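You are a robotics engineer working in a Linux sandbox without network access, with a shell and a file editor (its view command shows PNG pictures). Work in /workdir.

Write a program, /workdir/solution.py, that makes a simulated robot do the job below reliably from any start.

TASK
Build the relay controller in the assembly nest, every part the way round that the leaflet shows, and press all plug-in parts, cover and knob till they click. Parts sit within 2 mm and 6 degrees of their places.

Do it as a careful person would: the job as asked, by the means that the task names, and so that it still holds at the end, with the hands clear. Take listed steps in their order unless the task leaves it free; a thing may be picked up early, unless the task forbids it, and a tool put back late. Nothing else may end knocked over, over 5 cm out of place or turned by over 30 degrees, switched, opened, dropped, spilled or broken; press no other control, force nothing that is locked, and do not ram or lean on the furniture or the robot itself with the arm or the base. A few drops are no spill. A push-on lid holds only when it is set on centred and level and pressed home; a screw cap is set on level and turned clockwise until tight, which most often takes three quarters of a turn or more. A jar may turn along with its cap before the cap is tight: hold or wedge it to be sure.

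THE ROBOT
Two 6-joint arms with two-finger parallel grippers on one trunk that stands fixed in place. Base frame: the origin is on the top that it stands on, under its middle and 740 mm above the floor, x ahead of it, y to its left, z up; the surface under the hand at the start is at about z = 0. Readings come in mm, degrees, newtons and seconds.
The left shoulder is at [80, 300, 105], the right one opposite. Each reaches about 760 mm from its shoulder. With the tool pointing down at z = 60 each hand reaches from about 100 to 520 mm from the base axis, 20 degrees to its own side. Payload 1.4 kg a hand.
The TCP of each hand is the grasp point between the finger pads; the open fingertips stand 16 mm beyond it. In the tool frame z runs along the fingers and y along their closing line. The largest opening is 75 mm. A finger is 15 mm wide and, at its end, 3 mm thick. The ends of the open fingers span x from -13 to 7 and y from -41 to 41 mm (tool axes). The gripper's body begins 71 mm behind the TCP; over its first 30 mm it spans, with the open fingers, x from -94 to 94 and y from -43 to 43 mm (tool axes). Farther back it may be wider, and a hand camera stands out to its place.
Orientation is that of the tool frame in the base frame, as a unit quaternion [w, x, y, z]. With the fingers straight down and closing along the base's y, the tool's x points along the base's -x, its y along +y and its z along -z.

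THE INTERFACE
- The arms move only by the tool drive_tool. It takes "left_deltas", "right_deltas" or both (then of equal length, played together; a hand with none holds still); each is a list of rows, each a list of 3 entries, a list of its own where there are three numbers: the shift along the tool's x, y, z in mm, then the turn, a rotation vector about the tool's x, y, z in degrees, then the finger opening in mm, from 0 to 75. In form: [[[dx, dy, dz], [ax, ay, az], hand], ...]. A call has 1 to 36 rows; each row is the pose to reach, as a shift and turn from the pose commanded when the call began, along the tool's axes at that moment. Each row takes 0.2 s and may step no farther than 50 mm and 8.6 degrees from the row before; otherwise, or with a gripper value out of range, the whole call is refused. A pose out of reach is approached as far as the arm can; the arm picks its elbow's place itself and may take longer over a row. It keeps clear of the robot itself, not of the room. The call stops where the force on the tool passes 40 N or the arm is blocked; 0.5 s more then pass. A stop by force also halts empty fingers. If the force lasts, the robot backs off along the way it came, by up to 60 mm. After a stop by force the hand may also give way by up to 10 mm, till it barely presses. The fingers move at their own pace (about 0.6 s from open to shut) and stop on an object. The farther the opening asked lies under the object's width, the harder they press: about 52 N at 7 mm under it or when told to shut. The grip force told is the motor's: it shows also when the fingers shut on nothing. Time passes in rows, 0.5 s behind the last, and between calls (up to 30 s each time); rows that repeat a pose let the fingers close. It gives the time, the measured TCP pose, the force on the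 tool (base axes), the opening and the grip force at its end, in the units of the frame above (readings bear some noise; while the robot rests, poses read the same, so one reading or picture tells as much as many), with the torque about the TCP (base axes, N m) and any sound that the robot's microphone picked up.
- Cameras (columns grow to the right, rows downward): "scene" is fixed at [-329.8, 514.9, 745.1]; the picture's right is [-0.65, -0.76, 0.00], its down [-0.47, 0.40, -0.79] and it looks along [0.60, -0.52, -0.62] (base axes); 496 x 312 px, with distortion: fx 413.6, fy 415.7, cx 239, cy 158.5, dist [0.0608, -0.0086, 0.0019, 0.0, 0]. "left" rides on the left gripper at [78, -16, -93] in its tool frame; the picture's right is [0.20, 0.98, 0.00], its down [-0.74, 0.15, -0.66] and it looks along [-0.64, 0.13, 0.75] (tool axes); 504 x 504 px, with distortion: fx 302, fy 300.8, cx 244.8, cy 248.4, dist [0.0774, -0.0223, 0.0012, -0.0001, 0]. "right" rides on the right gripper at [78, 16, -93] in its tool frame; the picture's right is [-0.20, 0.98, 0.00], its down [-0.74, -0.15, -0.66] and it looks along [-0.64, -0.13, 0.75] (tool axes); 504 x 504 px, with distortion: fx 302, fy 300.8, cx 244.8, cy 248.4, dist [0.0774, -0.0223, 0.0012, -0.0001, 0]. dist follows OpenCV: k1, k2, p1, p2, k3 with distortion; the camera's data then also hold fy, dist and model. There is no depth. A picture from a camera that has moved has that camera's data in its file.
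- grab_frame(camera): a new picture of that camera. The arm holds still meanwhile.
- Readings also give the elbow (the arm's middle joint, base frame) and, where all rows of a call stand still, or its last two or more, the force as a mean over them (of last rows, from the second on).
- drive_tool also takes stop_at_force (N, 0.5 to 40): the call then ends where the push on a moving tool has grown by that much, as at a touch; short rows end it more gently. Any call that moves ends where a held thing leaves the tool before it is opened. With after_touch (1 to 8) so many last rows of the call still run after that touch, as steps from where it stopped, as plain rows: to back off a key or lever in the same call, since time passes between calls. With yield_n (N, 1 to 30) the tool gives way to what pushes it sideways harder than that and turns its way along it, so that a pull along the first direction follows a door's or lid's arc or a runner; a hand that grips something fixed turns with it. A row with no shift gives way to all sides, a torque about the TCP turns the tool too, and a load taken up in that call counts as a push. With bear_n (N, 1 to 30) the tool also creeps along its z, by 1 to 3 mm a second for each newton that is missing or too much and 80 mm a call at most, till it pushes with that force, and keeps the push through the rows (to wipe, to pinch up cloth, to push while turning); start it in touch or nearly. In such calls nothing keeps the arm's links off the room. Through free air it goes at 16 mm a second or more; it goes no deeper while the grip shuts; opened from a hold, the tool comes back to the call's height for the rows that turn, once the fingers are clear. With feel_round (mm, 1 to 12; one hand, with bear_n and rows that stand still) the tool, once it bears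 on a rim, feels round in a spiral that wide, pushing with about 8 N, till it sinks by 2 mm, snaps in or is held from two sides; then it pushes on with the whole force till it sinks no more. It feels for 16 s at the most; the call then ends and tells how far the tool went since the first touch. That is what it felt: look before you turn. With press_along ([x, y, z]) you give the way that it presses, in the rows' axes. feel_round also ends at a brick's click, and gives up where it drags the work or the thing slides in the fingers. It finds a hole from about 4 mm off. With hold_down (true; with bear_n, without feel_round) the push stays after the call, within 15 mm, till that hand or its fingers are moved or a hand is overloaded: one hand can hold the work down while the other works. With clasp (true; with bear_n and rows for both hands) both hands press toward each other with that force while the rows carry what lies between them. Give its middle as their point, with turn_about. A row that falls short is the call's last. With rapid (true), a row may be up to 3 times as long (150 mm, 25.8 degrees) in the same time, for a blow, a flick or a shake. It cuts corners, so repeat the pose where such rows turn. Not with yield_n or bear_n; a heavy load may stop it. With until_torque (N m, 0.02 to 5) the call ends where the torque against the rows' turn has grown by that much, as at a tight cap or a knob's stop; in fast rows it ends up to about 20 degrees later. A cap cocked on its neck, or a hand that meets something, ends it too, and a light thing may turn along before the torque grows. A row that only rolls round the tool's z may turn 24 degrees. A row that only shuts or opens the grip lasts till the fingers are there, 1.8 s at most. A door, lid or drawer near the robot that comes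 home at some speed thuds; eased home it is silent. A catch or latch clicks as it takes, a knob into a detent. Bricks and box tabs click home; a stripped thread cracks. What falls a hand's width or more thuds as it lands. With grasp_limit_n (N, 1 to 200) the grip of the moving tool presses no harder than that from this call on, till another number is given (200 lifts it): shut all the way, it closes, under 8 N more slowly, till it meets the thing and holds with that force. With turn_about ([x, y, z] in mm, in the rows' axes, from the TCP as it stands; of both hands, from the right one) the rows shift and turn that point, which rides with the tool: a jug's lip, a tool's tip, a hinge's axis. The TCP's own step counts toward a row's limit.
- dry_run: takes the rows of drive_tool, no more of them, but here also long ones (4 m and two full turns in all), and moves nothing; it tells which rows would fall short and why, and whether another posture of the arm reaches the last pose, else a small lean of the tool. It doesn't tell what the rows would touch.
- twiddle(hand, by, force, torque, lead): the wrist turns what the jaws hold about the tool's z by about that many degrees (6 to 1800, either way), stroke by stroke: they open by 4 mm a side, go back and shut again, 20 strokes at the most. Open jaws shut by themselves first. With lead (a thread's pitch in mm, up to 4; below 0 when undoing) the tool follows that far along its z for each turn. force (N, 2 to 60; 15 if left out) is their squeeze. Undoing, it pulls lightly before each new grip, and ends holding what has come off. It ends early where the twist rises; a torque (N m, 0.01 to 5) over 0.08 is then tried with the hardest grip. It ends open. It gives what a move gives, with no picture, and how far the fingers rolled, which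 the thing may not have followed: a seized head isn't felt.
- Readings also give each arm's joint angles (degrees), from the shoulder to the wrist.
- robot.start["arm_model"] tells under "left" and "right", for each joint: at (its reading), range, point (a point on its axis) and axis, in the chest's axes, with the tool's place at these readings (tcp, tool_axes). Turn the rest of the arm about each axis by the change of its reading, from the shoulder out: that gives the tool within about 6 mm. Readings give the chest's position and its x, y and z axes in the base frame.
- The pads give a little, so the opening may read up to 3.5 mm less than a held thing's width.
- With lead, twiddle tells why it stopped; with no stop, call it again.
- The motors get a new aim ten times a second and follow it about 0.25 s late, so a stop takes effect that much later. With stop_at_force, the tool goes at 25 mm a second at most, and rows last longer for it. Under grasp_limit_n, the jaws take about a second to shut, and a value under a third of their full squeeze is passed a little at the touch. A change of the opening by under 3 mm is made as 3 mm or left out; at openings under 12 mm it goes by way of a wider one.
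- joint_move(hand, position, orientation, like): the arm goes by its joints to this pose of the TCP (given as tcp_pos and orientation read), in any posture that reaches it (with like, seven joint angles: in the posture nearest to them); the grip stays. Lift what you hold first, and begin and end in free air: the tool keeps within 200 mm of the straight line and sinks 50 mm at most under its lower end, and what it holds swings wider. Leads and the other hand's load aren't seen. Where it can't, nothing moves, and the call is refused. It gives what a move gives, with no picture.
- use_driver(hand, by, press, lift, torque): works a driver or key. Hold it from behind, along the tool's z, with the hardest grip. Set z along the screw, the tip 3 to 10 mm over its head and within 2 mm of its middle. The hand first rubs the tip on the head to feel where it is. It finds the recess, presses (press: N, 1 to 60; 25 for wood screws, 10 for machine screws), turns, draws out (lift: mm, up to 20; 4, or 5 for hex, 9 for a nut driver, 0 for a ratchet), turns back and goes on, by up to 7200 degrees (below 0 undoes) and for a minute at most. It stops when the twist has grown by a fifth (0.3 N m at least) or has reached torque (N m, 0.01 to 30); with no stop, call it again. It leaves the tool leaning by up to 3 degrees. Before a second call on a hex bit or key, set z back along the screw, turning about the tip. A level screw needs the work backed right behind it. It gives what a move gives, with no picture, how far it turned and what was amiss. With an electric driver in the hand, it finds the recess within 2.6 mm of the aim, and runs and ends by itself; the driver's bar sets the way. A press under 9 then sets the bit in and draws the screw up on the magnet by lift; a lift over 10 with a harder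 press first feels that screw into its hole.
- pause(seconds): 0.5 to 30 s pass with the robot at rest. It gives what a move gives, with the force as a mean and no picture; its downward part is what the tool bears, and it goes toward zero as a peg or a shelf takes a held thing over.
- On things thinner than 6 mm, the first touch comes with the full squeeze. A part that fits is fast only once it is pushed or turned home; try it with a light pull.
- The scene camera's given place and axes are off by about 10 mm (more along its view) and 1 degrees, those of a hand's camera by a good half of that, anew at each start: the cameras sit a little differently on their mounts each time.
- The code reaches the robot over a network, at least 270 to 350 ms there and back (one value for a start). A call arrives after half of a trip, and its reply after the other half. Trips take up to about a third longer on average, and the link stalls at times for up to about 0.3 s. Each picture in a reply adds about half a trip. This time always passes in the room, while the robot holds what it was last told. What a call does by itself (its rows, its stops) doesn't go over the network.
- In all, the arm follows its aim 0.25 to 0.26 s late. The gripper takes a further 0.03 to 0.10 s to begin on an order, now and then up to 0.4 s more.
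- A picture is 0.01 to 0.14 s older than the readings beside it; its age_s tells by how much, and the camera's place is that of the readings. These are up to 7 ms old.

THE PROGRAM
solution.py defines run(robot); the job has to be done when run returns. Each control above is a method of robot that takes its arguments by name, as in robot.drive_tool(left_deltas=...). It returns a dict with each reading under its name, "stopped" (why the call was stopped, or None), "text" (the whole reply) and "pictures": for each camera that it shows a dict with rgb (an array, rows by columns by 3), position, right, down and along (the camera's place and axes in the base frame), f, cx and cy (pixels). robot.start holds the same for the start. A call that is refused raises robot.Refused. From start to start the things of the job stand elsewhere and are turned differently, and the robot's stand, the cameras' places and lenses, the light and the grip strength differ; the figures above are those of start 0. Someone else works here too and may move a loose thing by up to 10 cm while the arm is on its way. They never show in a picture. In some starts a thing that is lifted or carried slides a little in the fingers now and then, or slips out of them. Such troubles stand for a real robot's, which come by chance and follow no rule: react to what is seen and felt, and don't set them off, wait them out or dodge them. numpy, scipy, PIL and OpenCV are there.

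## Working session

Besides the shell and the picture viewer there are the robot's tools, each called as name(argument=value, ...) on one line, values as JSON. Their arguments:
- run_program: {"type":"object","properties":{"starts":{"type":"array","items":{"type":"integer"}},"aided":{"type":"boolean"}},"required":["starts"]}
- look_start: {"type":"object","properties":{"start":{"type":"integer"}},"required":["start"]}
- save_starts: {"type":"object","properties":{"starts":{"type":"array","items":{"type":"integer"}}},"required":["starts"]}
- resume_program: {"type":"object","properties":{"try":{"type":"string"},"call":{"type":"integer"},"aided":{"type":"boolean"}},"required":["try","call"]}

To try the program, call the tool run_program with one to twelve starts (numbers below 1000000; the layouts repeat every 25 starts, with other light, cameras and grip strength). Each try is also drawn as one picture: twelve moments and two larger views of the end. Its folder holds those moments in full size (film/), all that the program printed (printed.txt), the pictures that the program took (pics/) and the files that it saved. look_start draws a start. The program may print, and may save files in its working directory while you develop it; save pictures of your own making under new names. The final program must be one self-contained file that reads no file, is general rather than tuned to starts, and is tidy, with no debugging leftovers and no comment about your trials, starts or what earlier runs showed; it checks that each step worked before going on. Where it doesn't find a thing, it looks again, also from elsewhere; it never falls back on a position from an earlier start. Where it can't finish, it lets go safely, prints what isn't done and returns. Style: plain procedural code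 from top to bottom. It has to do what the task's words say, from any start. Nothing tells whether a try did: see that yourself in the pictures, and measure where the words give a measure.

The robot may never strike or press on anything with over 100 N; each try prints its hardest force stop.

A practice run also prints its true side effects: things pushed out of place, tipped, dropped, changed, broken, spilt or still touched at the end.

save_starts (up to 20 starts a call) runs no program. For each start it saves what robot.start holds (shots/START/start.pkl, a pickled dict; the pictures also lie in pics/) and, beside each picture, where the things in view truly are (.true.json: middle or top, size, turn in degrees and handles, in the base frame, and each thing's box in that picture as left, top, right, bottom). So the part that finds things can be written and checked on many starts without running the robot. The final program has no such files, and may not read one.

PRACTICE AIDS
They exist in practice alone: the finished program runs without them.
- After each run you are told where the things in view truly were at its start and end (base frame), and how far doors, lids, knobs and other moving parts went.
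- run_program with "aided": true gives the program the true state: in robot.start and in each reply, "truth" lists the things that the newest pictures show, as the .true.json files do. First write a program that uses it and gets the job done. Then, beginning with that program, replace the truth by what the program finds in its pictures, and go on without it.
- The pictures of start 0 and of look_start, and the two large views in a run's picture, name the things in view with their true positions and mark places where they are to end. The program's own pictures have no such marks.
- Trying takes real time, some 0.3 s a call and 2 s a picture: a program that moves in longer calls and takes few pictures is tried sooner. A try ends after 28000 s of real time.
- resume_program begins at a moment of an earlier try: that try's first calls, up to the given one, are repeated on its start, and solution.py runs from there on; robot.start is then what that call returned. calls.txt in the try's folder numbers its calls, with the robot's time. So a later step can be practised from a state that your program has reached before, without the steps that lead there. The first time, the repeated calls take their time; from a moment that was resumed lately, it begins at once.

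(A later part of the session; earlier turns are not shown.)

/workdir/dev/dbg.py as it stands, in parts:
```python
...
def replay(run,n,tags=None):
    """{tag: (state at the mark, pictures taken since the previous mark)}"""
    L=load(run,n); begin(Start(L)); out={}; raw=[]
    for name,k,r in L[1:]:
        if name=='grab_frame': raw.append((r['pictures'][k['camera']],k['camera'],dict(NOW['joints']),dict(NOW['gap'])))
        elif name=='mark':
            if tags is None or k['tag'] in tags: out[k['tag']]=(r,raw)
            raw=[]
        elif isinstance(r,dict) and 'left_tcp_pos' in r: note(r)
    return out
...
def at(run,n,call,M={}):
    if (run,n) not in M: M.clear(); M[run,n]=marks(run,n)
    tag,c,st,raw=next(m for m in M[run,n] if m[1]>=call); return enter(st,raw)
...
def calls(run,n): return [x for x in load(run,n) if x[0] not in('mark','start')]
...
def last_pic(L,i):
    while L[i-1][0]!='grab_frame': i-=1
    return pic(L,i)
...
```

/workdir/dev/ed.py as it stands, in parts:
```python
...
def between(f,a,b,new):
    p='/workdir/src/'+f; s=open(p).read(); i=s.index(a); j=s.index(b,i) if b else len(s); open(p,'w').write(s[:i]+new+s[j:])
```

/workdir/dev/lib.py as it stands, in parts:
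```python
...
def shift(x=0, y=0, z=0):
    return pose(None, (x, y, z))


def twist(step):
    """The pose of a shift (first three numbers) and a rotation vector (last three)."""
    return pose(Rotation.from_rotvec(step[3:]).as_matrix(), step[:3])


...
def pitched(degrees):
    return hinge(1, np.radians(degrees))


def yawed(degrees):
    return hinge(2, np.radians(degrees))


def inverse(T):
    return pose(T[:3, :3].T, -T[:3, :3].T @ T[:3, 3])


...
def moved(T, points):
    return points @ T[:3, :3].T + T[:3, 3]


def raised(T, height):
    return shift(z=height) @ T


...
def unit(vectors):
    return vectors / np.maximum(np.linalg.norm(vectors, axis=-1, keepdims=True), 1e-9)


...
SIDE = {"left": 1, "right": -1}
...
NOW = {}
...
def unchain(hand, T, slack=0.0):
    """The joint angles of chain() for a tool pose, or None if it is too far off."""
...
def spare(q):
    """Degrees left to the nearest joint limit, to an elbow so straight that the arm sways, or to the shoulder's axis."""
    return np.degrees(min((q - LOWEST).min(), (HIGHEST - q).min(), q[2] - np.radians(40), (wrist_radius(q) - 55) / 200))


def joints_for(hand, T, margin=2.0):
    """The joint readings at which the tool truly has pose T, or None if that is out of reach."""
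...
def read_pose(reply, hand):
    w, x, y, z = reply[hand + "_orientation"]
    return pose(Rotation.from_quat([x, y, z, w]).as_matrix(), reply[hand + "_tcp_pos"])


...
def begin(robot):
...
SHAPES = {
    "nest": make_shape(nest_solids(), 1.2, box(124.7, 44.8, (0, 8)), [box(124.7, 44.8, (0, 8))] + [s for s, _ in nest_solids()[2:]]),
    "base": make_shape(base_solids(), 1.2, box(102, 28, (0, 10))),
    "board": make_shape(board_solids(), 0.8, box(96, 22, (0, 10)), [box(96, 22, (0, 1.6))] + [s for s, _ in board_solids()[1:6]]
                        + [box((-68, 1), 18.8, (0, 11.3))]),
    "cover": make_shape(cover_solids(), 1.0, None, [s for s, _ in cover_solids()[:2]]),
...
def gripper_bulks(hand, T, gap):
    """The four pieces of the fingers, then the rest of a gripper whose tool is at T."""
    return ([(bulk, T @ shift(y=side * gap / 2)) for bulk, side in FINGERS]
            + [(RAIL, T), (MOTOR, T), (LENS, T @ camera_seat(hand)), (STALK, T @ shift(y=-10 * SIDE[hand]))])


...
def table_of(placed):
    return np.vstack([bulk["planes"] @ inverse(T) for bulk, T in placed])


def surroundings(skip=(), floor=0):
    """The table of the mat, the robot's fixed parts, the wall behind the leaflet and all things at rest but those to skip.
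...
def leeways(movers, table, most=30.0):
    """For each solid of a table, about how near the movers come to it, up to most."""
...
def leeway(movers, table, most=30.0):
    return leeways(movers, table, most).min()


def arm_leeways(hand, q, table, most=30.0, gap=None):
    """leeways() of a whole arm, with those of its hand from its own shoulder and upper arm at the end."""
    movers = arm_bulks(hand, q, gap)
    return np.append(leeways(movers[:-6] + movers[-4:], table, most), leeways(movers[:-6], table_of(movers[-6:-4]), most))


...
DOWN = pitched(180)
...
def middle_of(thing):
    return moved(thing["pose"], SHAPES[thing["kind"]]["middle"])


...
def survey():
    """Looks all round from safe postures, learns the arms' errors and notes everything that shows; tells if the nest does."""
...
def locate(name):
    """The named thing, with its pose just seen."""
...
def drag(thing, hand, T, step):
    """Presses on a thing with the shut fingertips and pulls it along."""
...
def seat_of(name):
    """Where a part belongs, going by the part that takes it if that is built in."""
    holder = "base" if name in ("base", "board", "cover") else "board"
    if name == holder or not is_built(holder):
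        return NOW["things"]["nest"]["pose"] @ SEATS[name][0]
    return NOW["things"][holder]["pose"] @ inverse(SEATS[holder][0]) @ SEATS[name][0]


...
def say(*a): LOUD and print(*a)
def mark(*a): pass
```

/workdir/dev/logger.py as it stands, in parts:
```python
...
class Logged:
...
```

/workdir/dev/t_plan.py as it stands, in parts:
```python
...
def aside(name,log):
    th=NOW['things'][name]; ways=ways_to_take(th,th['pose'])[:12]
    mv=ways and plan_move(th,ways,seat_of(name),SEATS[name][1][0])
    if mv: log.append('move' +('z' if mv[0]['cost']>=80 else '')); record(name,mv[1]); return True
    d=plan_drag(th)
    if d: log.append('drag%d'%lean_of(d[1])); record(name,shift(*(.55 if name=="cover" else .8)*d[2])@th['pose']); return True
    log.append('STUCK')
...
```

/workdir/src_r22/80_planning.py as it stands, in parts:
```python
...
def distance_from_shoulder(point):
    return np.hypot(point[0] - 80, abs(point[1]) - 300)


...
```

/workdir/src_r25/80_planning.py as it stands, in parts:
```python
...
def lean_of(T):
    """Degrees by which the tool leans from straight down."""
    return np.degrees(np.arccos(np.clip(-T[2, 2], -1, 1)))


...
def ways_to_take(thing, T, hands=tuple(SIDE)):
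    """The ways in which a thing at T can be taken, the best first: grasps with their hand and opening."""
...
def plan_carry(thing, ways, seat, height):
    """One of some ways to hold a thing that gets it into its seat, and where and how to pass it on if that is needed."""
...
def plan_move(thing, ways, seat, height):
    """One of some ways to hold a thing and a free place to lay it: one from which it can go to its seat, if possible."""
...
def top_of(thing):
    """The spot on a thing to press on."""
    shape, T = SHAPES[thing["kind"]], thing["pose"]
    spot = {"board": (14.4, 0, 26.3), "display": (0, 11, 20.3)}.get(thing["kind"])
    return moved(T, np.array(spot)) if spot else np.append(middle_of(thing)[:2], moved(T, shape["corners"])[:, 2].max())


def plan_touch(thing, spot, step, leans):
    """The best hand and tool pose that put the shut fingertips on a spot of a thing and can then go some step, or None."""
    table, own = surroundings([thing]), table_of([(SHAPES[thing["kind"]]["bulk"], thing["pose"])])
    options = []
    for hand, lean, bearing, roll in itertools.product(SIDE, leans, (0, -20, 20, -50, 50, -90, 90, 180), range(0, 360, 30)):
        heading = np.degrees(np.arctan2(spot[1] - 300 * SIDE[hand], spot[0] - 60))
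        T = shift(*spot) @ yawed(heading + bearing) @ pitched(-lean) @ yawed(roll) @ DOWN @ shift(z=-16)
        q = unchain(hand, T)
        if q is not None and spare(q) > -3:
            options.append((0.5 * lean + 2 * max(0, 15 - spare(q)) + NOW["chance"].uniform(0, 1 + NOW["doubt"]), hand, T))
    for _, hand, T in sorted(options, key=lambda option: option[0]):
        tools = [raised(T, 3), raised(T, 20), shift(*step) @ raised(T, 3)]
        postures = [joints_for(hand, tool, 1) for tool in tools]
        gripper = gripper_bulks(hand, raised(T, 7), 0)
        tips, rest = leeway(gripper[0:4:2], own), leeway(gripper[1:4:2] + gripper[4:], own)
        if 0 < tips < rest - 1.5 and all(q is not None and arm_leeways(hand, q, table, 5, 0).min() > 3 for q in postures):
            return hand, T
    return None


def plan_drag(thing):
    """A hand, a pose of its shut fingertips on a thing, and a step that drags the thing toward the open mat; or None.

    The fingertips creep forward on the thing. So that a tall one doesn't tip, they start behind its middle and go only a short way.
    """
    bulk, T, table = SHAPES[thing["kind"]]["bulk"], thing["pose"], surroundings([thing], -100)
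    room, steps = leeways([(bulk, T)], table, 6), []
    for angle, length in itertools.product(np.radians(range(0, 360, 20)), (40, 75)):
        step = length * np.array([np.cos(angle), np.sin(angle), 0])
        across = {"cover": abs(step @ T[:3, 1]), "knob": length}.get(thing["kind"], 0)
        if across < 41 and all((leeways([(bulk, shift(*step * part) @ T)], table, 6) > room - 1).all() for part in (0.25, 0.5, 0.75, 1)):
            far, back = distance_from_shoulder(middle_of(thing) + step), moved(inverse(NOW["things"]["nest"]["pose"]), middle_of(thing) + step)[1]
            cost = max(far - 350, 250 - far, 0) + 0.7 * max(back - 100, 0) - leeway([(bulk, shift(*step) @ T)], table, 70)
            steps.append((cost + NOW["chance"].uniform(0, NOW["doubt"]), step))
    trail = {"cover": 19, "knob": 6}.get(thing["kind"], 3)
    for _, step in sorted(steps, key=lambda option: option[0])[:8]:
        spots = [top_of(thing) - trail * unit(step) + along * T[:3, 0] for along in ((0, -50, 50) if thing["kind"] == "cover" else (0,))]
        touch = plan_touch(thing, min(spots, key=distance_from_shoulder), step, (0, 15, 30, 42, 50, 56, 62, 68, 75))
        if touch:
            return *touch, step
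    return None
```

```bash
cd /workdir/dev; python - <<'E'
from ed import *
f='80_planning.py'
between(f,'def plan_drag(thing):','XXXX','') if 0 else None
s=open('../src/'+f).read()
i=s.index('def plan_touch(')
s=s[:i]+'''def plan_touch(thing, spot, step, leans, sink=0):
    """The best hand and tool pose that put the shut fingertips on a spot of a thing and can then sink and go some step, or None."""
    table, own = surroundings([thing]), table_of([(SHAPES[thing["kind"]]["bulk"], thing["pose"])])
    options = []
    for hand, lean, bearing, roll in itertools.product(SIDE, leans, (0, -20, 20, -50, 50, -90, 90, 180), range(0, 360, 30)):
        heading = np.degrees(np.arctan2(spot[1] - 300 * SIDE[hand], spot[0] - 60))
        T = shift(*spot) @ yawed(heading + bearing) @ pitched(-lean) @ yawed(roll) @ DOWN @ shift(z=-16)
        q = unchain(hand, T)
        if q is not None and spare(q) > -3:
            options.append((0.5 * lean + 2 * max(0, 15 - spare(q)) + NOW["chance"].uniform(0, 1 + NOW["doubt"]), hand, T))
    for _, hand, T in sorted(options, key=lambda option: option[0]):
        tools = [raised(T, 3 - sink), raised(T, 20), shift(*step) @ raised(T, 3 - sink)]
        postures = [joints_for(hand, tool, 1) for tool in tools]
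        gripper = gripper_bulks(hand, raised(T, 7), 0)
        tips, rest = leeway(gripper[0:4:2], own), leeway(gripper[1:4:2] + gripper[4:], own)
        if 0 < tips < rest - 1.5 and all(q is not None and arm_leeways(hand, q, table, 5, 0).min() > 3 for q in postures):
            return hand, T
    return None


def plan_drag(thing):
    """A hand, a pose of its shut fingertips at a thing, and a step that drags the thing toward the open mat; or None.

    The fingers hook behind the thing. If they don't reach that far, they press on its top near the rear edge and go only
    a short way, as they creep forward there and would tip it.
    """
    shape, T, table = SHAPES[thing["kind"]], thing["pose"], surroundings([thing], -100)
    room, steps = leeways([(shape["bulk"], T)], table, 6), []
    for angle, length in itertools.product(np.radians(range(0, 360, 20)), (35, 70)):
        step = length * np.array([np.cos(angle), np.sin(angle), 0])
        if all((leeways([(shape["bulk"], shift(*step * part) @ T)], table, 6) > room - 1).all() for part in (0.25, 0.5, 0.75, 1)):
            far, back = distance_from_shoulder(middle_of(thing) + step), moved(inverse(NOW["things"]["nest"]["pose"]), middle_of(thing) + step)[1]
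            cost = max(far - 350, 250 - far, 0) + 0.7 * max(back - 100, 0) - leeway([(shape["bulk"], shift(*step) @ T)], table, 70)
            steps.append((cost + NOW["chance"].uniform(0, NOW["doubt"]), step))
    spots = [top_of(thing) + along * T[:3, 0] for along in ((0, -40, 40) if thing["kind"] == "cover" else (0,))]
    spot, own = min(spots, key=distance_from_shoulder), table_of([(shape["bulk"], T)])
    for beyond, sink in ((6, 8), (-4, 0)):
        for _, step in sorted(steps, key=lambda option: option[0])[:8]:
            rear = next(k for k in range(300) if (own @ np.append(spot - k * unit(step) - (0, 0, 4), 1)).max(1).min() > 0)
            short = step if sink else unit(step) * min(np.linalg.norm(step), 1.5 * rear + 5)
            touch = plan_touch(thing, spot - (rear + beyond) * unit(step), short, (0, 15, 30, 42, 50, 56, 62, 68, 75), sink)
            if touch:
                say("   hook", beyond, rear)
                return *touch, short
    return None
'''
open('../src/'+f,'w').write(s)
E
cd ..; cat exp/drag.py; cat > exp/drag.py <<'E'
def run(robot):
    robot=Logged(robot); begin(robot); survey()
    for name in ['teal relay','display','knob','cover']:
        if name not in NOW['things'] and name!='knob' or name in NOW['things'] and distance_from_shoulder(middle_of(NOW['things'][name]))<600: continue
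        last=None
        for k in range(9):
            try:
                th=locate(name); m=middle_of(th)
                if last is not None: say('MOVED',name,(m-last[0]).round(),'of',last[1].round(),'lean %d'%last[2],'up',th['pose'][2,:3].round(1))
                ways=ways_to_take(th,th['pose'])[:12]
                if ways and (plan_carry(th,ways,seat_of(name),20) or plan_move(th,ways,seat_of(name),20)): say('DONE',name,k); break
                pull=plan_drag(th)
                if not pull: say('STUCK',name); NOW['doubt']+=12; last=None; continue
                last=(m,pull[2],lean_of(pull[1])); mark('drag %s %d'%(name,k)); drag(th,*pull)
            except Trouble as t:
                say('TROUBLE',t); NOW['doubt']+=12
                if 'found' in str(t): break
        NOW['doubt']=0
    mark('end')
E
./build.sh exp/drag.py; cd dev; sed -i 's/shift(\*(.55 if name=="cover" else .8)\*d\[2\])/shift(*.8*d[2])/' t_plan.py; (python t_plan.py 3 9 8 > /tmp/p1.txt 2>&1 &); python t_plan.py 17 21 23 ; sleep 5; cat /tmp/p1.txt
```

```text
import os
def bend(hand, q, point, force):
    frames = true_chain(hand, q)
    torques = np.cross(joint_axes(hand, frames), moved(frames[-1], point) - frames[:6, :3, 3]) @ (0, 0, -force / 1000)
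    return torques * (1 / STIFFNESS + SAG)
def drag(name, local, force):
    thing=locate(name); before=middle_of(thing); shape=SHAPES[thing['kind']]
    spot = moved(thing['pose'],np.array(local,float)) if local else np.append(before[:2], moved(thing['pose'],shape['corners'])[:,2].max())
    table=surroundings([thing]); own=table_of([(shape['bulk'],thing['pose'])]); opts=[]
    for hand,stance in itertools.product(SIDE,STANCES):
        way=unit(np.array([80,300*SIDE[hand],0])-spot*(1,1,0))*70
        T=shift(*spot)@stance@shift(z=-16)
        Ps=[raised(T,25),raised(T,4),shift(*way)@raised(T,4)]
        qs=[joints_for(hand,P,1) for P in Ps]
        if any(q is None for q in qs): continue
        if min(leeway(gripper_bulks(hand,P,0)+link_bulks(true_chain(hand,q))[2:],table) for P,q in zip(Ps,qs))<2: continue
        if leeway(gripper_bulks(hand,raised(T,7),0),own)<0: continue
        opts.append((lean_of(T)+2*max(0,10-min(map(spare,qs))),len(opts),hand,T,way))
    say('drag',name,len(opts),spot)
    if not opts: return
    _,_,hand,T,way=min(opts); say(hand,lean_of(T),T[:3,:3].round(2).tolist())
    reach(hand,raised(T,25),0)
    P,q=sight(thing,snap(hand)); say('sight',q,P[:3,3]-thing['pose'][:3,3]); T=shift(*(P[:3,3]-thing['pose'][:3,3]))@T
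    settle(hand,raised(T,10),FINGERTIPS,2.5)
    rows=line_rows(hand,T,4); rows+=[rows[-1]+s*bend(hand,rows[-1],FINGERTIPS[0],force) for s in (.3,.6,1,1)]
    send({hand:rows}); say('down',moved(tool_pose(hand),FINGERTIPS),NOW['reply'][hand+'_contact_force']); snap(hand)
    rows=[q+bend(hand,q,FINGERTIPS[0],force) for q in line_rows(hand,shift(*way)@tool_pose(hand),5)]
    send({hand:rows}); say('dragged',moved(tool_pose(hand),FINGERTIPS),NOW['reply'][hand+'_contact_force']); snap(hand)
    glide(hand,raised(tool_pose(hand),40))
    thing['pose']=shift(*way/2)@thing['pose']; NOW['sightings']=[s for s in NOW['sightings'] if s['thing'] is not thing]
    say('RESULT',name,way,middle_of(locate(name))-before)
def run(robot):
    n=int(os.getcwd().split('start')[-1])
    robot=Logged(robot)
    begin(robot); survey(); mark('survey')
    for job in {3:[('cover',(0,0,38.3),3),('cover',(48,10.6,38.3),3)],17:[('cover',(48,10.6,38.3),3),('cover',(0,0,38.3),6)],9:[('teal relay',None,3),('knob',None,3),('display',(0,10,20.3),3)]}[n]:
        try: drag(*job)
        except Exception: say(_tb.format_exc())
        mark('done')
17 23s board(637,308):move 0s; teal relay(475,127):move 2s; cover(805,235):drag68,drag68,drag56,drag42,drag29,move 2s | view far 361 angle 34 elev 45 x 0.9 routes 1 [32, 8, 0, 16, 11, 62, 10, 20, 6, 5, 16]
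21 20s board(576,290):move 0s; teal relay?; teal relay(398,36):move 1s; cover(797,282):drag68,drag68,drag56,drag42,drag29,drag14 2s | view far 361 angle 37 elev 31 x 0.9 routes 1 [32, 8, 16, 11, 11, 51, 4, 18, 6, 5, 20]
23 66s clear green plug:drag0,drag0,drag0,move; base(177,164):move 2s; knob(405,-289):move 2s | view far 360 angle 71 elev 44 x 0.8 routes 1 [32, 11, 0, 15, 15, 46, 4, 27, 6, 38, 15]
3 24s clear yellow relay:movez; board(620,334):move 0s; teal relay(110,192):movez 1s; cover(772,282):drag68,drag50,drag42,drag29 1s; knob(231,-240):move 2s; orange plug(179,222):move 2s | view far 285 angle 37 elev 39 x 0.9 routes 1 [35, 8, 0, 11, 11, 62, 4, 27, 15, 20, 34]
9 26s base(230,137):move 3s; teal relay(762,-305):drag62,drag50,drag42,move 2s; second yellow relay(475,-469):movez 1s; fuse(445,-343):move 1s; display(781,-450):STUCK 2s; knob(744,-120):drag68,drag62,drag50,drag42,drag29 3s; orange plug(534,-196):move 1s; green plug(359,-320):move 1s | view far 285 angle 36 elev 39 x 0.9 routes 1 [32, 8, 0, 15, 15, 46, 31, 35, 20, 20]
8 20s clear yellow relay:movez; fuse(53,-94):movez 1s; cover(799,255):drag75,drag62,move 1s | view far 361 angle 28 elev 45 x 0.9 routes 1 [35, 52, 0, 11, 37, 51, 4, 20, 6, 5, 16]
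```

```bash
cd /workdir/dev; python - <<'E'
from ed import *
f='80_planning.py'
s=open('../src/'+f).read()
i=s.index('    for beyond, sink in ((6, 8), (-4, 0)):')
s=s[:i]+'''    for share, beyond, sink in ((1, 6, 8), (1, -5, 0), (0, 0, 0)):
        for _, step in sorted(steps, key=lambda option: option[0])[:8]:
            rear = next(k for k in range(300) if (own @ np.append(spot - k * unit(step) - (0, 0, 4), 1)).max(1).min() > 0)
            trail = share * rear + beyond
            step = step if sink else unit(step) * min(np.linalg.norm(step), trail + rear / 2 + 10)
            touch = plan_touch(thing, spot - trail * unit(step), step, (0, 15, 30, 42, 50, 56, 62, 68, 75), sink)
            if touch:
                say("   hook", beyond, rear)
                return *touch, step
    return None
'''
open('../src/'+f,'w').write(s)
E
cd ..; ./build.sh exp/drag.py; cd dev; python t_plan.py 9
```

```text
9 27s base(230,137):move 3s; teal relay(762,-305):drag62,drag50,drag42,move 2s; second yellow relay(475,-469):movez 1s; fuse(445,-343):move 1s; display(781,-450):STUCK 3s; knob(744,-120):drag68,drag62,drag50,drag42,drag29 3s; orange plug(534,-196):move 1s; green plug(359,-320):move 1s | view far 285 angle 36 elev 26 x 0.9 routes 1 [32, 8, 0, 15, 15, 46, 31, 35, 20, 5]
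```

run_program(starts=[509,409,503,417,521,408])

```text
start 509: the program ran to its end; ended at 383 s after 162 calls; force stops 0; side effects: none; picture: runs/026_start509/film.png
truly, at the start (base frame, mm): dark grey housing base middle [233.0, 141.0, 7.0], turned -125.0 degrees; blue main board middle [242.0, -224.0, 13.0], turned -171.0 degrees; yellow plug-in relay middle [421.0, -190.0, 15.0], turned -59.0 degrees; teal plug-in relay middle [761.0, -308.0, 7.0], turned 55.0 degrees; yellow plug-in relay middle [473.0, -471.0, 7.0], turned 21.0 degrees; red fuse carrier middle [448.0, -345.0, 5.0], turned -44.0 degrees; green terminal plug middle [359.0, -320.0, 7.0], turned -81.0 degrees; orange terminal plug middle [534.0, -196.0, 7.0], turned 34.0 degrees; small display board middle [781.0, -450.0, 18.0], turned -87.0 degrees; pale grey housing cover middle [335.0, -16.0, 20.0], turned -180.0 degrees; foam kit tray middle [594.0, -382.0, 7.0], turned -45.0 degrees; controller leaflet middle [574.0, 59.0, 133.0], turned -42.0 degrees
truly, at the end (base frame, mm): dark grey housing base middle [233.0, 141.0, 7.0], turned -125.0 degrees; blue main board middle [242.0, -224.0, 13.0], turned -171.0 degrees; yellow plug-in relay middle [421.0, -190.0, 15.0], turned -59.0 degrees; teal plug-in relay middle [579.0, -249.0, 7.0], turned 51.0 degrees; yellow plug-in relay middle [473.0, -471.0, 7.0], turned 21.0 degrees; red fuse carrier middle [448.0, -345.0, 5.0], turned -44.0 degrees; green terminal plug middle [359.0, -320.0, 7.0], turned -81.0 degrees; orange terminal plug middle [534.0, -196.0, 7.0], turned 34.0 degrees; small display board middle [584.0, -582.0, 18.0], turned -52.0 degrees; pale grey housing cover middle [335.0,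 -16.0, 20.0], turned -180.0 degrees; black knob middle [660.0, -192.0, 10.0], turned -70.0 degrees; foam kit tray middle [594.0, -382.0, 7.0], turned -45.0 degrees; finished goods bin middle [993.0, -308.0, 30.0], turned -45.0 degrees

start 409: the program ran to its end; ended at 299 s after 117 calls; force stops 0; side effects: none; picture: runs/026_start409/film.png
truly, at the start (base frame, mm): dark grey housing base middle [233.0, 141.0, 7.0], turned -125.0 degrees; blue main board middle [242.0, -224.0, 13.0], turned -171.0 degrees; yellow plug-in relay middle [421.0, -190.0, 15.0], turned -59.0 degrees; teal plug-in relay middle [761.0, -308.0, 7.0], turned 55.0 degrees; yellow plug-in relay middle [473.0, -471.0, 7.0], turned 21.0 degrees; red fuse carrier middle [448.0, -345.0, 5.0], turned -44.0 degrees; green terminal plug middle [359.0, -320.0, 7.0], turned -81.0 degrees; orange terminal plug middle [534.0, -196.0, 7.0], turned 34.0 degrees; small display board middle [781.0, -450.0, 18.0], turned -87.0 degrees; pale grey housing cover middle [335.0, -16.0, 20.0], turned -180.0 degrees; foam kit tray middle [594.0, -382.0, 7.0], turned -45.0 degrees; controller leaflet middle [574.0, 59.0, 133.0], turned -42.0 degrees
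truly, at the end (base frame, mm): dark grey housing base middle [233.0, 141.0, 7.0], turned -125.0 degrees; blue main board middle [242.0, -224.0, 13.0], turned -171.0 degrees; yellow plug-in relay middle [421.0, -190.0, 15.0], turned -59.0 degrees; yellow plug-in relay middle [473.0, -471.0, 7.0], turned 21.0 degrees; red fuse carrier middle [448.0, -345.0, 5.0], turned -44.0 degrees; green terminal plug middle [359.0, -320.0, 7.0], turned -81.0 degrees; orange terminal plug middle [534.0, -196.0, 7.0], turned 34.0 degrees; small display board middle [693.0, -530.0, 18.0], turned -88.0 degrees; pale grey housing cover middle [335.0, -16.0, 20.0], turned -180.0 degrees; black knob middle [704.0, -186.0, 8.0], turned -57.0 degrees; foam kit tray middle [594.0, -382.0, 7.0], turned -45.0 degrees; controller leaflet middle [574.0, 59.0, 133.0], turned -42.0 degrees; finished goods bin middle [993.0, -308.0, 30.0], turned -45.0 degrees

start 503: the program ran to its end; ended at 307 s after 114 calls; force stops 0; side effects: none; picture: runs/026_start503/film.png
truly, at the start (base frame, mm): dark grey housing base middle [332.0, 391.0, 7.0], turned 33.0 degrees; blue main board middle [620.0, 334.0, 13.0], turned -134.0 degrees; yellow plug-in relay middle [432.0, 141.0, 13.0], turned -45.0 degrees; teal plug-in relay middle [112.0, 195.0, 7.0], turned -114.0 degrees; yellow plug-in relay middle [422.0, 32.0, 7.0], turned -22.0 degrees; red fuse carrier middle [384.0, 193.0, 13.0], turned 10.0 degrees; green terminal plug middle [481.0, 171.0, 7.0], turned 68.0 degrees; orange terminal plug middle [179.0, 222.0, 7.0], turned 126.0 degrees; small display board middle [238.0, -136.0, 18.0], turned 35.0 degrees; pale grey housing cover middle [772.0, 282.0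, 20.0], turned -105.0 degrees; black knob middle [231.0, -240.0, 8.0], turned -138.0 degrees; finished goods bin middle [258.0, -428.0, 30.0], turned -135.0 degrees; foam kit tray middle [184.0, -28.0, 7.0], turned -135.0 degrees; controller leaflet middle [556.0, -34.0, 133.0], turned -134.0 degrees
truly, at the end (base frame, mm): dark grey housing base middle [332.0, 391.0, 7.0], turned 33.0 degrees; blue main board middle [620.0, 334.0, 13.0], turned -134.0 degrees; yellow plug-in relay middle [432.0, 141.0, 13.0], turned -45.0 degrees; teal plug-in relay middle [112.0, 195.0, 7.0], turned -114.0 degrees; yellow plug-in relay middle [422.0, 32.0, 7.0], turned -22.0 degrees; red fuse carrier middle [384.0, 193.0, 13.0], turned 10.0 degrees; green terminal plug middle [481.0, 171.0, 7.0], turned 68.0 degrees; orange terminal plug middle [179.0, 222.0, 7.0], turned 126.0 degrees; small display board middle [238.0, -136.0, 18.0], turned 35.0 degrees; pale grey housing cover middle [728.0, 352.0, 20.0], turned -108.0 degrees; black knob middle [231.0, -240.0, 8.0], turned -138.0 degrees; foam kit tray middle [184.0, -28.0, 7.0], turned -135.0 degrees; finished goods bin middle [258.0, -428.0, 30.0], turned -135.0 degrees; controller leaflet middle [556.0, -34.0, 133.0], turned -134.0 degrees

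start 417: the program ran to its end; ended at 283 s after 94 calls; force stops 0; side effects: none; picture: runs/026_start417/film.png
truly, at the start (base frame, mm): dark grey housing base middle [366.0, 347.0, 7.0], turned 167.0 degrees; blue main board middle [637.0, 308.0, 13.0], turned -146.0 degrees; yellow plug-in relay middle [338.0, 125.0, 15.0], turned 3.0 degrees; teal plug-in relay middle [477.0, 125.0, 7.0], turned 130.0 degrees; yellow plug-in relay middle [185.0, 122.0, 7.0], turned 72.0 degrees; red fuse carrier middle [295.0, -84.0, 5.0], turned -42.0 degrees; green terminal plug middle [430.0, 64.0, 7.0], turned -120.0 degrees; orange terminal plug middle [342.0, -51.0, 7.0], turned -128.0 degrees; small display board middle [398.0, -15.0, 18.0], turned -53.0 degrees; pale grey housing cover middle [805.0, 235.0, 20.0], turned 69.0 degrees; black knob middle [252.0, 115.0, 8.0], turned 140.0 degrees; finished goods bin middle [258.0, -428.0, 30.0], turned -135.0 degrees; foam kit tray middle [184.0, -28.0, 7.0], turned -135.0 degrees; controller leaflet middle [558.0, -88.0, 133.0], turned -133.0 degrees
truly, at the end (base frame, mm): dark grey housing base middle [366.0, 347.0, 7.0], turned 167.0 degrees; blue main board middle [627.0, 360.0, 13.0], turned -141.0 degrees; yellow plug-in relay middle [338.0, 125.0, 15.0], turned 3.0 degrees; teal plug-in relay middle [477.0, 125.0, 7.0], turned 130.0 degrees; yellow plug-in relay middle [185.0, 122.0, 7.0], turned 72.0 degrees; red fuse carrier middle [295.0, -84.0, 5.0], turned -42.0 degrees; green terminal plug middle [430.0, 64.0, 7.0], turned -120.0 degrees; orange terminal plug middle [342.0, -51.0, 7.0], turned -128.0 degrees; small display board middle [398.0, -15.0, 18.0], turned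 -53.0 degrees; pale grey housing cover middle [832.0, 472.0, 20.0], turned 67.0 degrees; black knob middle [252.0, 115.0, 8.0], turned 140.0 degrees; foam kit tray middle [184.0, -28.0, 7.0], turned -135.0 degrees; finished goods bin middle [258.0, -428.0, 30.0], turned -135.0 degrees; controller leaflet middle [558.0, -88.0, 133.0], turned -133.0 degrees

start 521: the program ran to its end; ended at 310 s after 114 calls; force stops 0; side effects: none; picture: runs/026_start521/film.png
truly, at the start (base frame, mm): dark grey housing base middle [296.0, 404.0, 7.0], turned -47.0 degrees; blue main board middle [576.0, 290.0, 13.0], turned 48.0 degrees; yellow plug-in relay middle [410.0, 62.0, 7.0], turned -169.0 degrees; teal plug-in relay middle [238.0, 278.0, 7.0], turned 122.0 degrees; yellow plug-in relay middle [69.0, -158.0, 7.0], turned -130.0 degrees; red fuse carrier middle [98.0, -121.0, 5.0], turned -128.0 degrees; green terminal plug middle [343.0, -14.0, 7.0], turned 54.0 degrees; orange terminal plug middle [296.0, -118.0, 7.0], turned -145.0 degrees; small display board middle [203.0, 146.0, 18.0], turned 78.0 degrees; pale grey housing cover middle [797.0, 282.0, 20.0], turned 102.0 degrees; black knob middle [237.0, -108.0, 8.0], turned -161.0 degrees; finished goods bin middle [258.0, -428.0, 30.0], turned -135.0 degrees; foam kit tray middle [184.0, -28.0, 7.0], turned -135.0 degrees; controller leaflet middle [589.0, -50.0, 133.0], turned -132.0 degrees
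truly, at the end (base frame, mm): dark grey housing base middle [296.0, 404.0, 7.0], turned -47.0 degrees; blue main board middle [576.0, 290.0, 13.0], turned 48.0 degrees; yellow plug-in relay middle [410.0, 62.0, 7.0], turned -169.0 degrees; teal plug-in relay middle [238.0, 278.0, 7.0], turned 122.0 degrees; yellow plug-in relay middle [69.0, -158.0, 7.0], turned -130.0 degrees; red fuse carrier middle [98.0, -121.0, 5.0], turned -128.0 degrees; green terminal plug middle [343.0, -14.0, 7.0], turned 54.0 degrees; orange terminal plug middle [296.0, -118.0, 7.0], turned -145.0 degrees; small display board middle [203.0, 146.0, 18.0], turned 78.0 degrees; pale grey housing cover middle [574.0, 508.0, 20.0], turned 102.0 degrees; black knob middle [237.0, -108.0, 8.0], turned -161.0 degrees; foam kit tray middle [184.0, -28.0, 7.0], turned -135.0 degrees; finished goods bin middle [258.0, -428.0, 30.0], turned -135.0 degrees; controller leaflet middle [589.0, -50.0, 133.0], turned -132.0 degrees

start 408: the program ran to its end; ended at 86 s after 34 calls; force stops 0; side effects: none; picture: runs/026_start408/film.png
truly, at the start (base frame, mm): dark grey housing base middle [485.0, 452.0, 7.0], turned -81.0 degrees; blue main board middle [590.0, 286.0, 13.0], turned -134.0 degrees; yellow plug-in relay middle [391.0, 162.0, 15.0], turned 168.0 degrees; teal plug-in relay middle [349.0, 206.0, 12.0], turned 135.0 degrees; yellow plug-in relay middle [438.0, 74.0, 7.0], turned -103.0 degrees; red fuse carrier middle [52.0, -92.0, 5.0], turned 126.0 degrees; green terminal plug middle [234.0, -153.0, 7.0], turned -73.0 degrees; orange terminal plug middle [201.0, 132.0, 7.0], turned -135.0 degrees; small display board middle [379.0, 14.0, 18.0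], turned -153.0 degrees; pale grey housing cover middle [799.0, 255.0, 20.0], turned 148.0 degrees; black knob middle [272.0, 157.0, 8.0], turned 45.0 degrees; finished goods bin middle [258.0, -428.0, 30.0], turned -135.0 degrees; foam kit tray middle [184.0, -28.0, 7.0], turned -135.0 degrees; controller leaflet middle [563.0, -60.0, 133.0], turned -136.0 degrees
truly, at the end (base frame, mm): dark grey housing base middle [485.0, 452.0, 7.0], turned -81.0 degrees; blue main board middle [590.0, 286.0, 13.0], turned -134.0 degrees; yellow plug-in relay middle [391.0, 162.0, 15.0], turned 168.0 degrees; teal plug-in relay middle [349.0, 206.0, 12.0], turned 135.0 degrees; yellow plug-in relay middle [438.0, 74.0, 7.0], turned -103.0 degrees; red fuse carrier middle [52.0, -92.0, 5.0], turned 126.0 degrees; green terminal plug middle [234.0, -153.0, 7.0], turned -73.0 degrees; orange terminal plug middle [201.0, 132.0, 7.0], turned -135.0 degrees; small display board middle [379.0, 14.0, 18.0], turned -153.0 degrees; pale grey housing cover middle [752.0, 240.0, 20.0], turned 150.0 degrees; black knob middle [272.0, 157.0, 8.0], turned 45.0 degrees; foam kit tray middle [184.0, -28.0, 7.0], turned -135.0 degrees; controller leaflet middle [563.0, -60.0, 133.0], turned -136.0 degrees; finished goods bin middle [258.0, -428.0, 30.0], turned -135.0 degrees
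```

```bash
cd /workdir/runs; for s in 509 409 503 417 521 408; do echo == $s; grep -h "MOVED\|hook\|DONE\|STUCK\|TROUBLE\|stopped" 026_start$s/dbg.txt | cut -c1-120 | awk '/hook/{h=$4" "$5; next}{print $0, h}'; done
```

```text
== 509
  34    88 MOVED teal relay [-59.  18.  -0.] of [-66.  24.   0.] lean 50 up [ 1.  0. -0.] 6 16
  46   111 MOVED teal relay [-61.  22.  -0.] of [-66.  24.   0.] lean 42 up [ 1. -0. -0.] 6 16
  58   137 MOVED teal relay [-62.  23.   0.] of [-66.  24.   0.] lean 29 up [ 1. -0. -0.] 6 16
  58   137 DONE teal relay 3 6 16
  76   183 MOVED display [-43. -41.  -0.] of [-54. -45.   0.] lean 62 up [-0. -0.  1.] 6 11
  86   209 MOVED display [-58. -40.   0.] of [-54. -45.   0.] lean 56 up [ 0. -0.  1.] 6 10
  96   231 MOVED display [-65. -28.   4.] of [-66. -24.   0.] lean 50 up [-0.  -0.7  0.8] 6 9
 106   257 MOVED display [-35. -19.  -4.] of [-70.   0.   0.] lean 42 up [-0. -0.  1.] 6 5
 106   257 DONE display 4 6 5
 112   269 STUCK knob 6 5
 116   284 STUCK knob 6 5
 147   364 TROUBLE the left arm was stopped on its way: None 0 14
 150   368 TROUBLE the left arm was stopped on its way: None 0 14
 153   372 TROUBLE the left arm was stopped on its way: None 0 14
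 156   376 TROUBLE the left arm was stopped on its way: None 0 14
 159   379 TROUBLE the left arm was stopped on its way: None 0 14
 162   383 TROUBLE the left arm was stopped on its way: None 0 14
== 409
  34    81 MOVED teal relay [-62.  20.  -0.] of [-66.  24.   0.] lean 56 up [ 1.  0. -0.] 6 16
  44   110 MOVED teal relay [-64.  27.  -0.] of [-66.  24.   0.] lean 42 up [ 1.  0. -0.] 6 16
  54   132 MOVED teal relay [-66.  23.  -0.] of [-66.  24.   0.] lean 29 up [ 1. -0. -0.] 6 16
  54   132 DONE teal relay 3 6 16
  68   171 MOVED display [-38. -34.  -0.] of [-54. -45.   0.] lean 62 up [-0. -0.  1.] 6 10
  78   193 MOVED display [-53. -39.   0.] of [-54. -45.   0.] lean 62 up [-0. -0.  1.] 6 10
  78   193 DONE display 2 6 10
  92   229 MOVED knob [  1. -10.   0.] of [  4. -21.   0.] lean 62 up [0. 0. 1.] -5 11
 103   262 MOVED knob [-8. -7. -0.] of [-10. -17.   0.] lean 62 up [0. 0. 1.] -5 10
 117   298 MOVED knob [-35. -50.  -0.] of [-35. -61.   0.] lean 62 up [-0. -0.  1.] 6 10
 117   298 DONE knob 3 6 10
== 503
  36    90 MOVED cover [-48.  36.   0.] of [-54.  45.   0.] lean 62 up [ 0. -0.  1.] 6 31
  46   119 MOVED cover [-13. -21.  -0.] of [-18. -30.   0.] lean 56 up [ 0. -0.  1.] 6 117
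  56   142 MOVED cover [ 9. 29. -0.] of [ 6. 34.  0.] lean 42 up [-0. -0.  1.] 6 34
  68   176 MOVED cover [12. 31.  0.] of [ 6. 34.  0.] lean 42 up [0. 0. 1.] 6 34
  78   205 MOVED cover [-11. -18.   0.] of [-18. -30.   0.] lean 62 up [ 0. -0.  1.] 6 116
  88   234 MOVED cover [ 7. 26. -0.] of [ 6. 34.  0.] lean 42 up [ 0. -0.  1.] 6 34
  98   259 MOVED cover [ -5. -30.  -0.] of [ -6. -34.   0.] lean 50 up [ 0. -0.  1.] 6 114
 108   288 MOVED cover [13. 29. -0.] of [ 6. 34.  0.] lean 42 up [ 0. -0.  1.] 6 34
== 417
  34    89 MOVED cover [-7. 38.  0.] of [-11.  63.   0.] lean 68 up [0. 0. 1.] -5 39
  44   122 MOVED cover [-31.  44.  -0.] of [-35.  61.   0.] lean 68 up [0. 0. 1.] 6 36
  54   144 MOVED cover [ 8. 26. -0.] of [ 6. 34.  0.] lean 56 up [0. 0. 1.] 6 34
  64   179 MOVED cover [16. 47.  0.] of [12. 69.  0.] lean 56 up [0. 0. 1.] 6 34
  74   214 MOVED cover [18. 38. -0.] of [12. 69.  0.] lean 62 up [0. 0. 1.] 6 34
  84   245 MOVED cover [18. 46.  0.] of [-12.  69.   0.] lean 75 up [0. 0. 1.] 6 39
  84   245 STUCK cover 6 39
  88   263 STUCK cover 6 39
  94   282 STUCK cover 6 39
== 521
  36    91 MOVED cover [-42.  11.   0.] of [-51.  19.   0.] lean 68 up [0. 0. 1.] -5 33
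  46   123 MOVED cover [-44.  32.  -0.] of [-54.  45.   0.] lean 62 up [0. 0. 1.] 6 43
  56   152 MOVED cover [-7. 11. -0.] of [-17.  30.   0.] lean 50 up [0. 0. 1.] 6 84
  66   176 MOVED cover [-9. 19.  0.] of [-17.  30.   0.] lean 50 up [0. 0. 1.] 6 85
  76   200 MOVED cover [-3. 28.  0.] of [-6. 34.  0.] lean 42 up [ 0. -0.  1.] 6 114
  86   229 MOVED cover [-15.  18.   0.] of [-17.  30.   0.] lean 50 up [0. 0. 1.] 6 91
  98   259 MOVED cover [-3. 53. -0.] of [-12.  69.   0.] lean 42 up [0. 0. 1.] 6 114
 108   289 MOVED cover [-45.  35.  -0.] of [-54.  45.   0.] lean 50 up [ 0. -0.  1.] 6 48
== 408
  34    85 MOVED cover [-48. -16.   0.] of [-66. -24.   0.] lean 68 up [ 0. -0.  1.] 6 36
  34    85 DONE cover 1 6 36
```

```bash
cd /workdir/runs; awk '$1>=84' 026_start509/dbg.txt | cut -c1-150 | head -70; cd ../dev; python - <<'E'
from dbg import *
L=calls(26,509)
cs=[i+1 for i,x in enumerate(L) if x[0]=='grab_frame' and i>=87][:18]
ims=[cv2.resize(last_pic(L,c),(260,260),interpolation=cv2.INTER_AREA) for c in cs]
cv2.imwrite('../v/a.png',np.vstack([np.hstack(ims[i:i+6]) for i in (0,6,12)])[...,::-1])
E
```

```text
  84   205    display 1 right q 0.72 lead 1076 [ 657.8 -546.5    0.6] [ 0.   -0.05  1.  ]
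  86   209    display 2 right q 0.70 lead 1776 [ 657.  -547.3   -0.2] [ 0.01 -0.03  1.  ]
  86   209    flat True 0.70 [ 657.1 -547.3   -0.3] [ 0.01 -0.02  1.  ]
  86   209 MOVED display [-58. -40.   0.] of [-54. -45.   0.] lean 56 up [ 0. -0.  1.]
  86   209    hook 6 9
  86   209 ## drag display 2 real 238 cpu 44
  88   213    sight q 0.66 [374]
  89   215    settled 0 [-0.7  -1.81 -0.91]
  94   227    display 1 right q 0.75 lead 631 [ 588.2 -576.2    4.5] [-0.   -0.66  0.75]
  96   231    display 2 right q 0.69 lead 948 [ 585.9 -577.1    7.4] [-0.   -0.65  0.76]
  96   231    flat True 0.39 [ 597.3 -573.5    1.6] [ 0. -0.  1.]
  96   231 MOVED display [-65. -28.   4.] of [-66. -24.   0.] lean 50 up [-0.  -0.7  0.8]
  96   231    hook 6 5
  96   231 ## drag display 3 real 266 cpu 46
  98   236    sight q 0.58 [303]
  99   237    settled 0 [-0.25 -0.1  -2.01]
 104   248    display 1 right q 0.76 lead 812 [ 558.  -593.3    0.7] [-0.01 -0.03  1.  ]
 106   257    display 2 right q 0.68 lead 1302 [ 557.3 -593.6    0.7] [-0.01 -0.    1.  ]
 106   257    flat True 0.68 [ 557.4 -593.7    0.7] [-0. -0.  1.]
 106   257 MOVED display [-35. -19.  -4.] of [-70.   0.   0.] lean 42 up [-0. -0.  1.]
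 106   257 DONE display 4
 108   263    knob 1 right q 0.85 lead 1405 [ 729.1 -133.4   -0.4] [-0.01 -0.01  1.  ]
 109   267    short by 9
 112   269    knob 2 right q 0.85 lead 1765 [ 730.2 -133.3   -0.2] [ 0.   -0.01  1.  ]
 112   269    flat True 0.85 [ 730.3 -133.3   -0.3] [-0. -0.  1.]
 112   269 STUCK knob
 114   280    knob 1 right q 0.85 lead 1411 [ 728.7 -133.2   -0.4] [-0.01 -0.    1.  ]
 116   284    knob 2 right q 0.85 lead 1768 [ 729.8 -133.1   -0.4] [ 0. -0.  1.]
 116   284    flat True 0.85 [ 730.  -133.1   -0.5] [ 0. -0.  1.]
 116   284 STUCK knob
 118   294    knob 1 right q 0.86 lead 1420 [ 729.3 -133.2   -0.7] [-0.   -0.01  1.  ]
 119   298    short by 10
 122   300    knob 2 right q 0.85 lead 1765 [ 730.7 -133.2   -0.8] [ 0.   -0.01  1.  ]
 122   300    flat True 0.85 [ 730.4 -133.3   -0.5] [ 0. -0.  1.]
 122   300    hook 0 14
 122   300 ## drag knob 2 real 360 cpu 72
 124   309    sight q 0.00 []
 125   310    settled 0 [ 0.35 -0.48 -3.34]
 130   320    knob blank 0.23
 132   329    knob blank 0.27
 144   356    knob blank 0.36
 145   362    short by 111
 147   364 TROUBLE the left arm was stopped on its way: None
 148   366    short by 260
 150   368 TROUBLE the left arm was stopped on its way: None
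 151   370    short by 260
 153   372 TROUBLE the left arm was stopped on its way: None
 154   374    short by 260
 156   376 TROUBLE the left arm was stopped on its way: None
 157   377    short by 260
 159   379 TROUBLE the left arm was stopped on its way: None
 160   381    short by 260
 162   383 TROUBLE the left arm was stopped on its way: None
 162   383 ## end real 432 cpu 81
```

View /workdir/v/a.png

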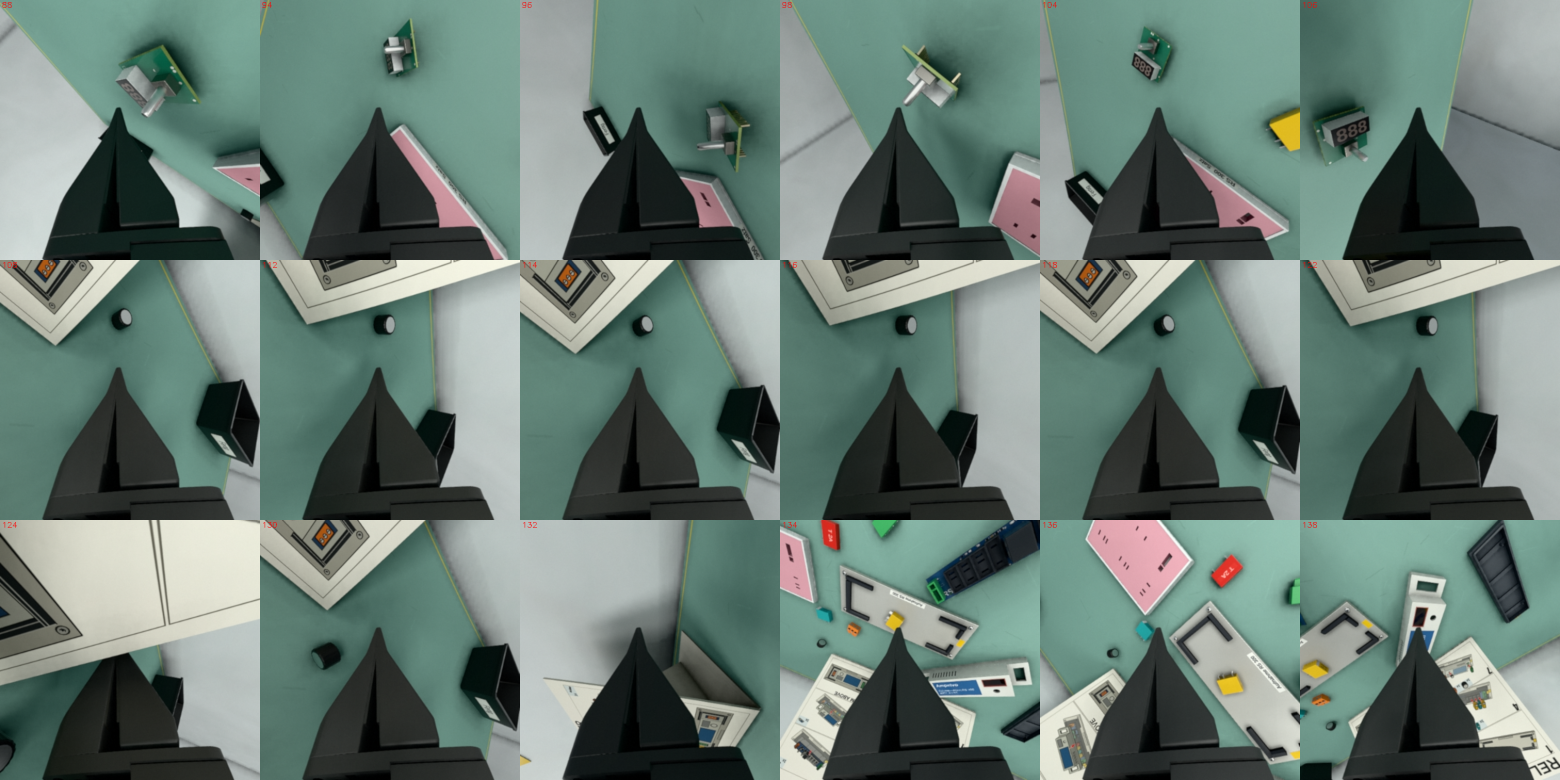

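```bash
cd /workdir/dev; python - <<'E'
from dbg import *
L=calls(26,509)
for i in range(141,154):
    n,k,r=L[i-1]
    if n=='grab_frame': continue
    print(i,n,[x for x in k if 'deltas' in x or x=='hand'],len(k.get('left_deltas',[])),'L',np.round(r['left_joint angles']),r['left_tcp_pos'],'R',np.round(r['right_joint angles']),r['right_tcp_pos'],r['left_contact_force'])
print(L[144][2]['text'][:600]); print(L[147][2]['text'][:500])
at(26,509,162)
def goal(i):
    h='left'; r=L[i-2][2]; s=L[i-1][1]['left_deltas']
    return [np.degrees(unchain(h,read_pose(r,h)@twist(np.r_[x[0],np.radians(x[1])]),1)).round() for x in s[::3]+s[-1:]]
for i in (145,148): print(np.array(goal(i)))
for run,n,c in ((25,506,277),):
    L=calls(run,n)
    for i in range(c-2,c+3):
        m,k,r=L[i-1]
        if m!='grab_frame': print(i,m,len(k.get('right_deltas',[])),'L',np.round(r['left_joint angles']),r['left_tcp_pos'],'R',np.round(r['right_joint angles']),r['right_tcp_pos'],r['text'][:150].replace('\n',' '))
E
grep -B3 "was stopped" ../runs/025_start506/dbg.txt | cut -c1-150
```

```text
141 drive_tool ['left_deltas'] 6 L [ 23. -32.   0. 127.  78.  74.  97.] [174.5, 154.7, 150.0] R [  -6.   34.    0.   66.   44.  112. -106.] [596.6, -464.0, 175.4] [3.5, 1.3, 2.3]
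143 drive_tool ['left_deltas'] 23 L [145. -16.   0. 130.  82.  91.  75.] [-59.7, 265.9, 84.3] R [  -6.   34.    0.   66.   44.  112. -106.] [596.5, -464.1, 175.3] [-0.2, -2.2, 1.7]
145 drive_tool ['left_deltas'] 21 L [123.  -4.   0. 108.  72.  83. -44.] [-65.3, 93.2, 122.3] R [  -6.   34.    0.   66.   44.  112. -106.] [596.4, -464.2, 175.1] [0.2, 1.9, -1.1]
146 joint_move ['hand'] 0 L [123.  -4.   0. 108.  72.  83. -44.] [-65.2, 93.4, 122.2] R [  -6.   34.    0.   66.   44.  112. -106.] [596.4, -464.2, 175.1] [0.2, 0.7, 0.1]
147 joint_move ['hand'] 0 L [123.  -4.   0. 108.  72.  83. -44.] [-65.2, 93.4, 122.2] R [  -6.   34.    0.   66.   44.  112. -106.] [596.4, -464.2, 175.1] [0.1, 0.2, -0.6]
148 drive_tool ['left_deltas'] 16 L [123.  -4.   0. 108.  72.  83. -44.] [-65.1, 93.7, 122.7] R [  -6.   34.    0.   66.   44.  112. -106.] [596.3, -464.3, 175.1] [0.7, 0.3, -1.0]
149 joint_move ['hand'] 0 L [123.  -4.   0. 108.  72.  83. -44.] [-65.2, 93.6, 122.7] R [  -6.   34.    0.   66.   44.  112. -106.] [596.3, -464.3, 175.1] [-0.8, -0.8, 0.1]
150 joint_move ['hand'] 0 L [123.  -4.   0. 108.  72.  83. -44.] [-65.1, 93.6, 122.7] R [  -6.   34.    0.   66.   44.  112. -106.] [596.3, -464.3, 175.0] [0.0, -0.7, -0.4]
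151 drive_tool ['left_deltas'] 16 L [123.  -4.   0. 108.  72.  83. -44.] [-65.0, 93.5, 122.9] R [  -6.   34.    0.   66.   44.  112. -106.] [596.3, -464.3, 175.0] [0.2, 0.7, -0.8]
152 joint_move ['hand'] 0 L [123.  -4.   0. 108.  72.  83. -44.] [-65.1, 93.3, 122.8] R [  -6.   34.    0.   66.   44.  112. -106.] [596.3, -464.3, 175.0] [0.7, 0.3, 0.8]
153 joint_move ['hand'] 0 L [123.  -4.   0. 108.  72.  83. -44.] [-65.1, 93.3, 122.9] R [  -6.   34.    0.   66.   44.  112. -106.] [596.3, -464.4, 175.0] [0.2, -0.3, 1.3]
t: 361.8
left_tcp_pos: [-65.3, 93.2, 122.3]
left_orientation: [-0.012, 0.991, 0.109, -0.073]
left_contact_force: [0.2, 1.9, -1.1]
left_ft_torque: [-0.02, -0.04, 0.01]
left_finger_gap: 0.0
left_grip_force: 44.0
left_joint angles: [123.3, -3.7, 0.0, 107.9, 71.6, 82.7, -43.9]
left_elbow: [58.0, 297.1, 367.8]
left hand out of reach, approached as far as the arm can: row 15 (row 15: the arm would meet the robot's body; short by 8.0 mm and 3.0 degrees)
right_tcp_pos: [596.4, -464.2, 175.1]
right_orientation: [-0.015, 0.674, -0.65, 0.351]
right_contact_force: [0.9, 0.7, -0.8]
right_ft_torque: [0.0, 0
t: 365.6
left_tcp_pos: [-65.1, 93.7, 122.7]
left_orientation: [-0.013, 0.991, 0.109, -0.072]
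left_contact_force: [0.7, 0.3, -1.0]
left_ft_torque: [-0.02, 0.0, -0.02]
left_finger_gap: 0.0
left_grip_force: 43.7
left_joint angles: [123.4, -3.7, 0.0, 107.7, 71.8, 82.7, -43.8]
left_elbow: [58.0, 297.1, 367.8]
left hand out of reach, approached as far as the arm can: row 1 (row 1: the arm would meet the robot's body; short by 11.0 mm and 0.0 degrees)
right_tcp_pos: [596.3, -464.3, 175.1]
right_orienta
 274   492 ## final teal relay real 856 cpu 82
 276   497 ## built teal relay real 860 cpu 82
 277   502    short by 993
 279   504 TROUBLE the right arm was stopped on its way: NoneTraceback (most recent call last):
  File "<stdin>", line 12, in <module>
  File "<stdin>", line 11, in goal
  File "/workdir/dev/lib.py", line 209, in read_pose
    w, x, y, z = reply[hand + "_orientation"]
                 ~~~~~^^^^^^^^^^^^^^^^^^^^^^^
KeyError: 'left_orientation'
```

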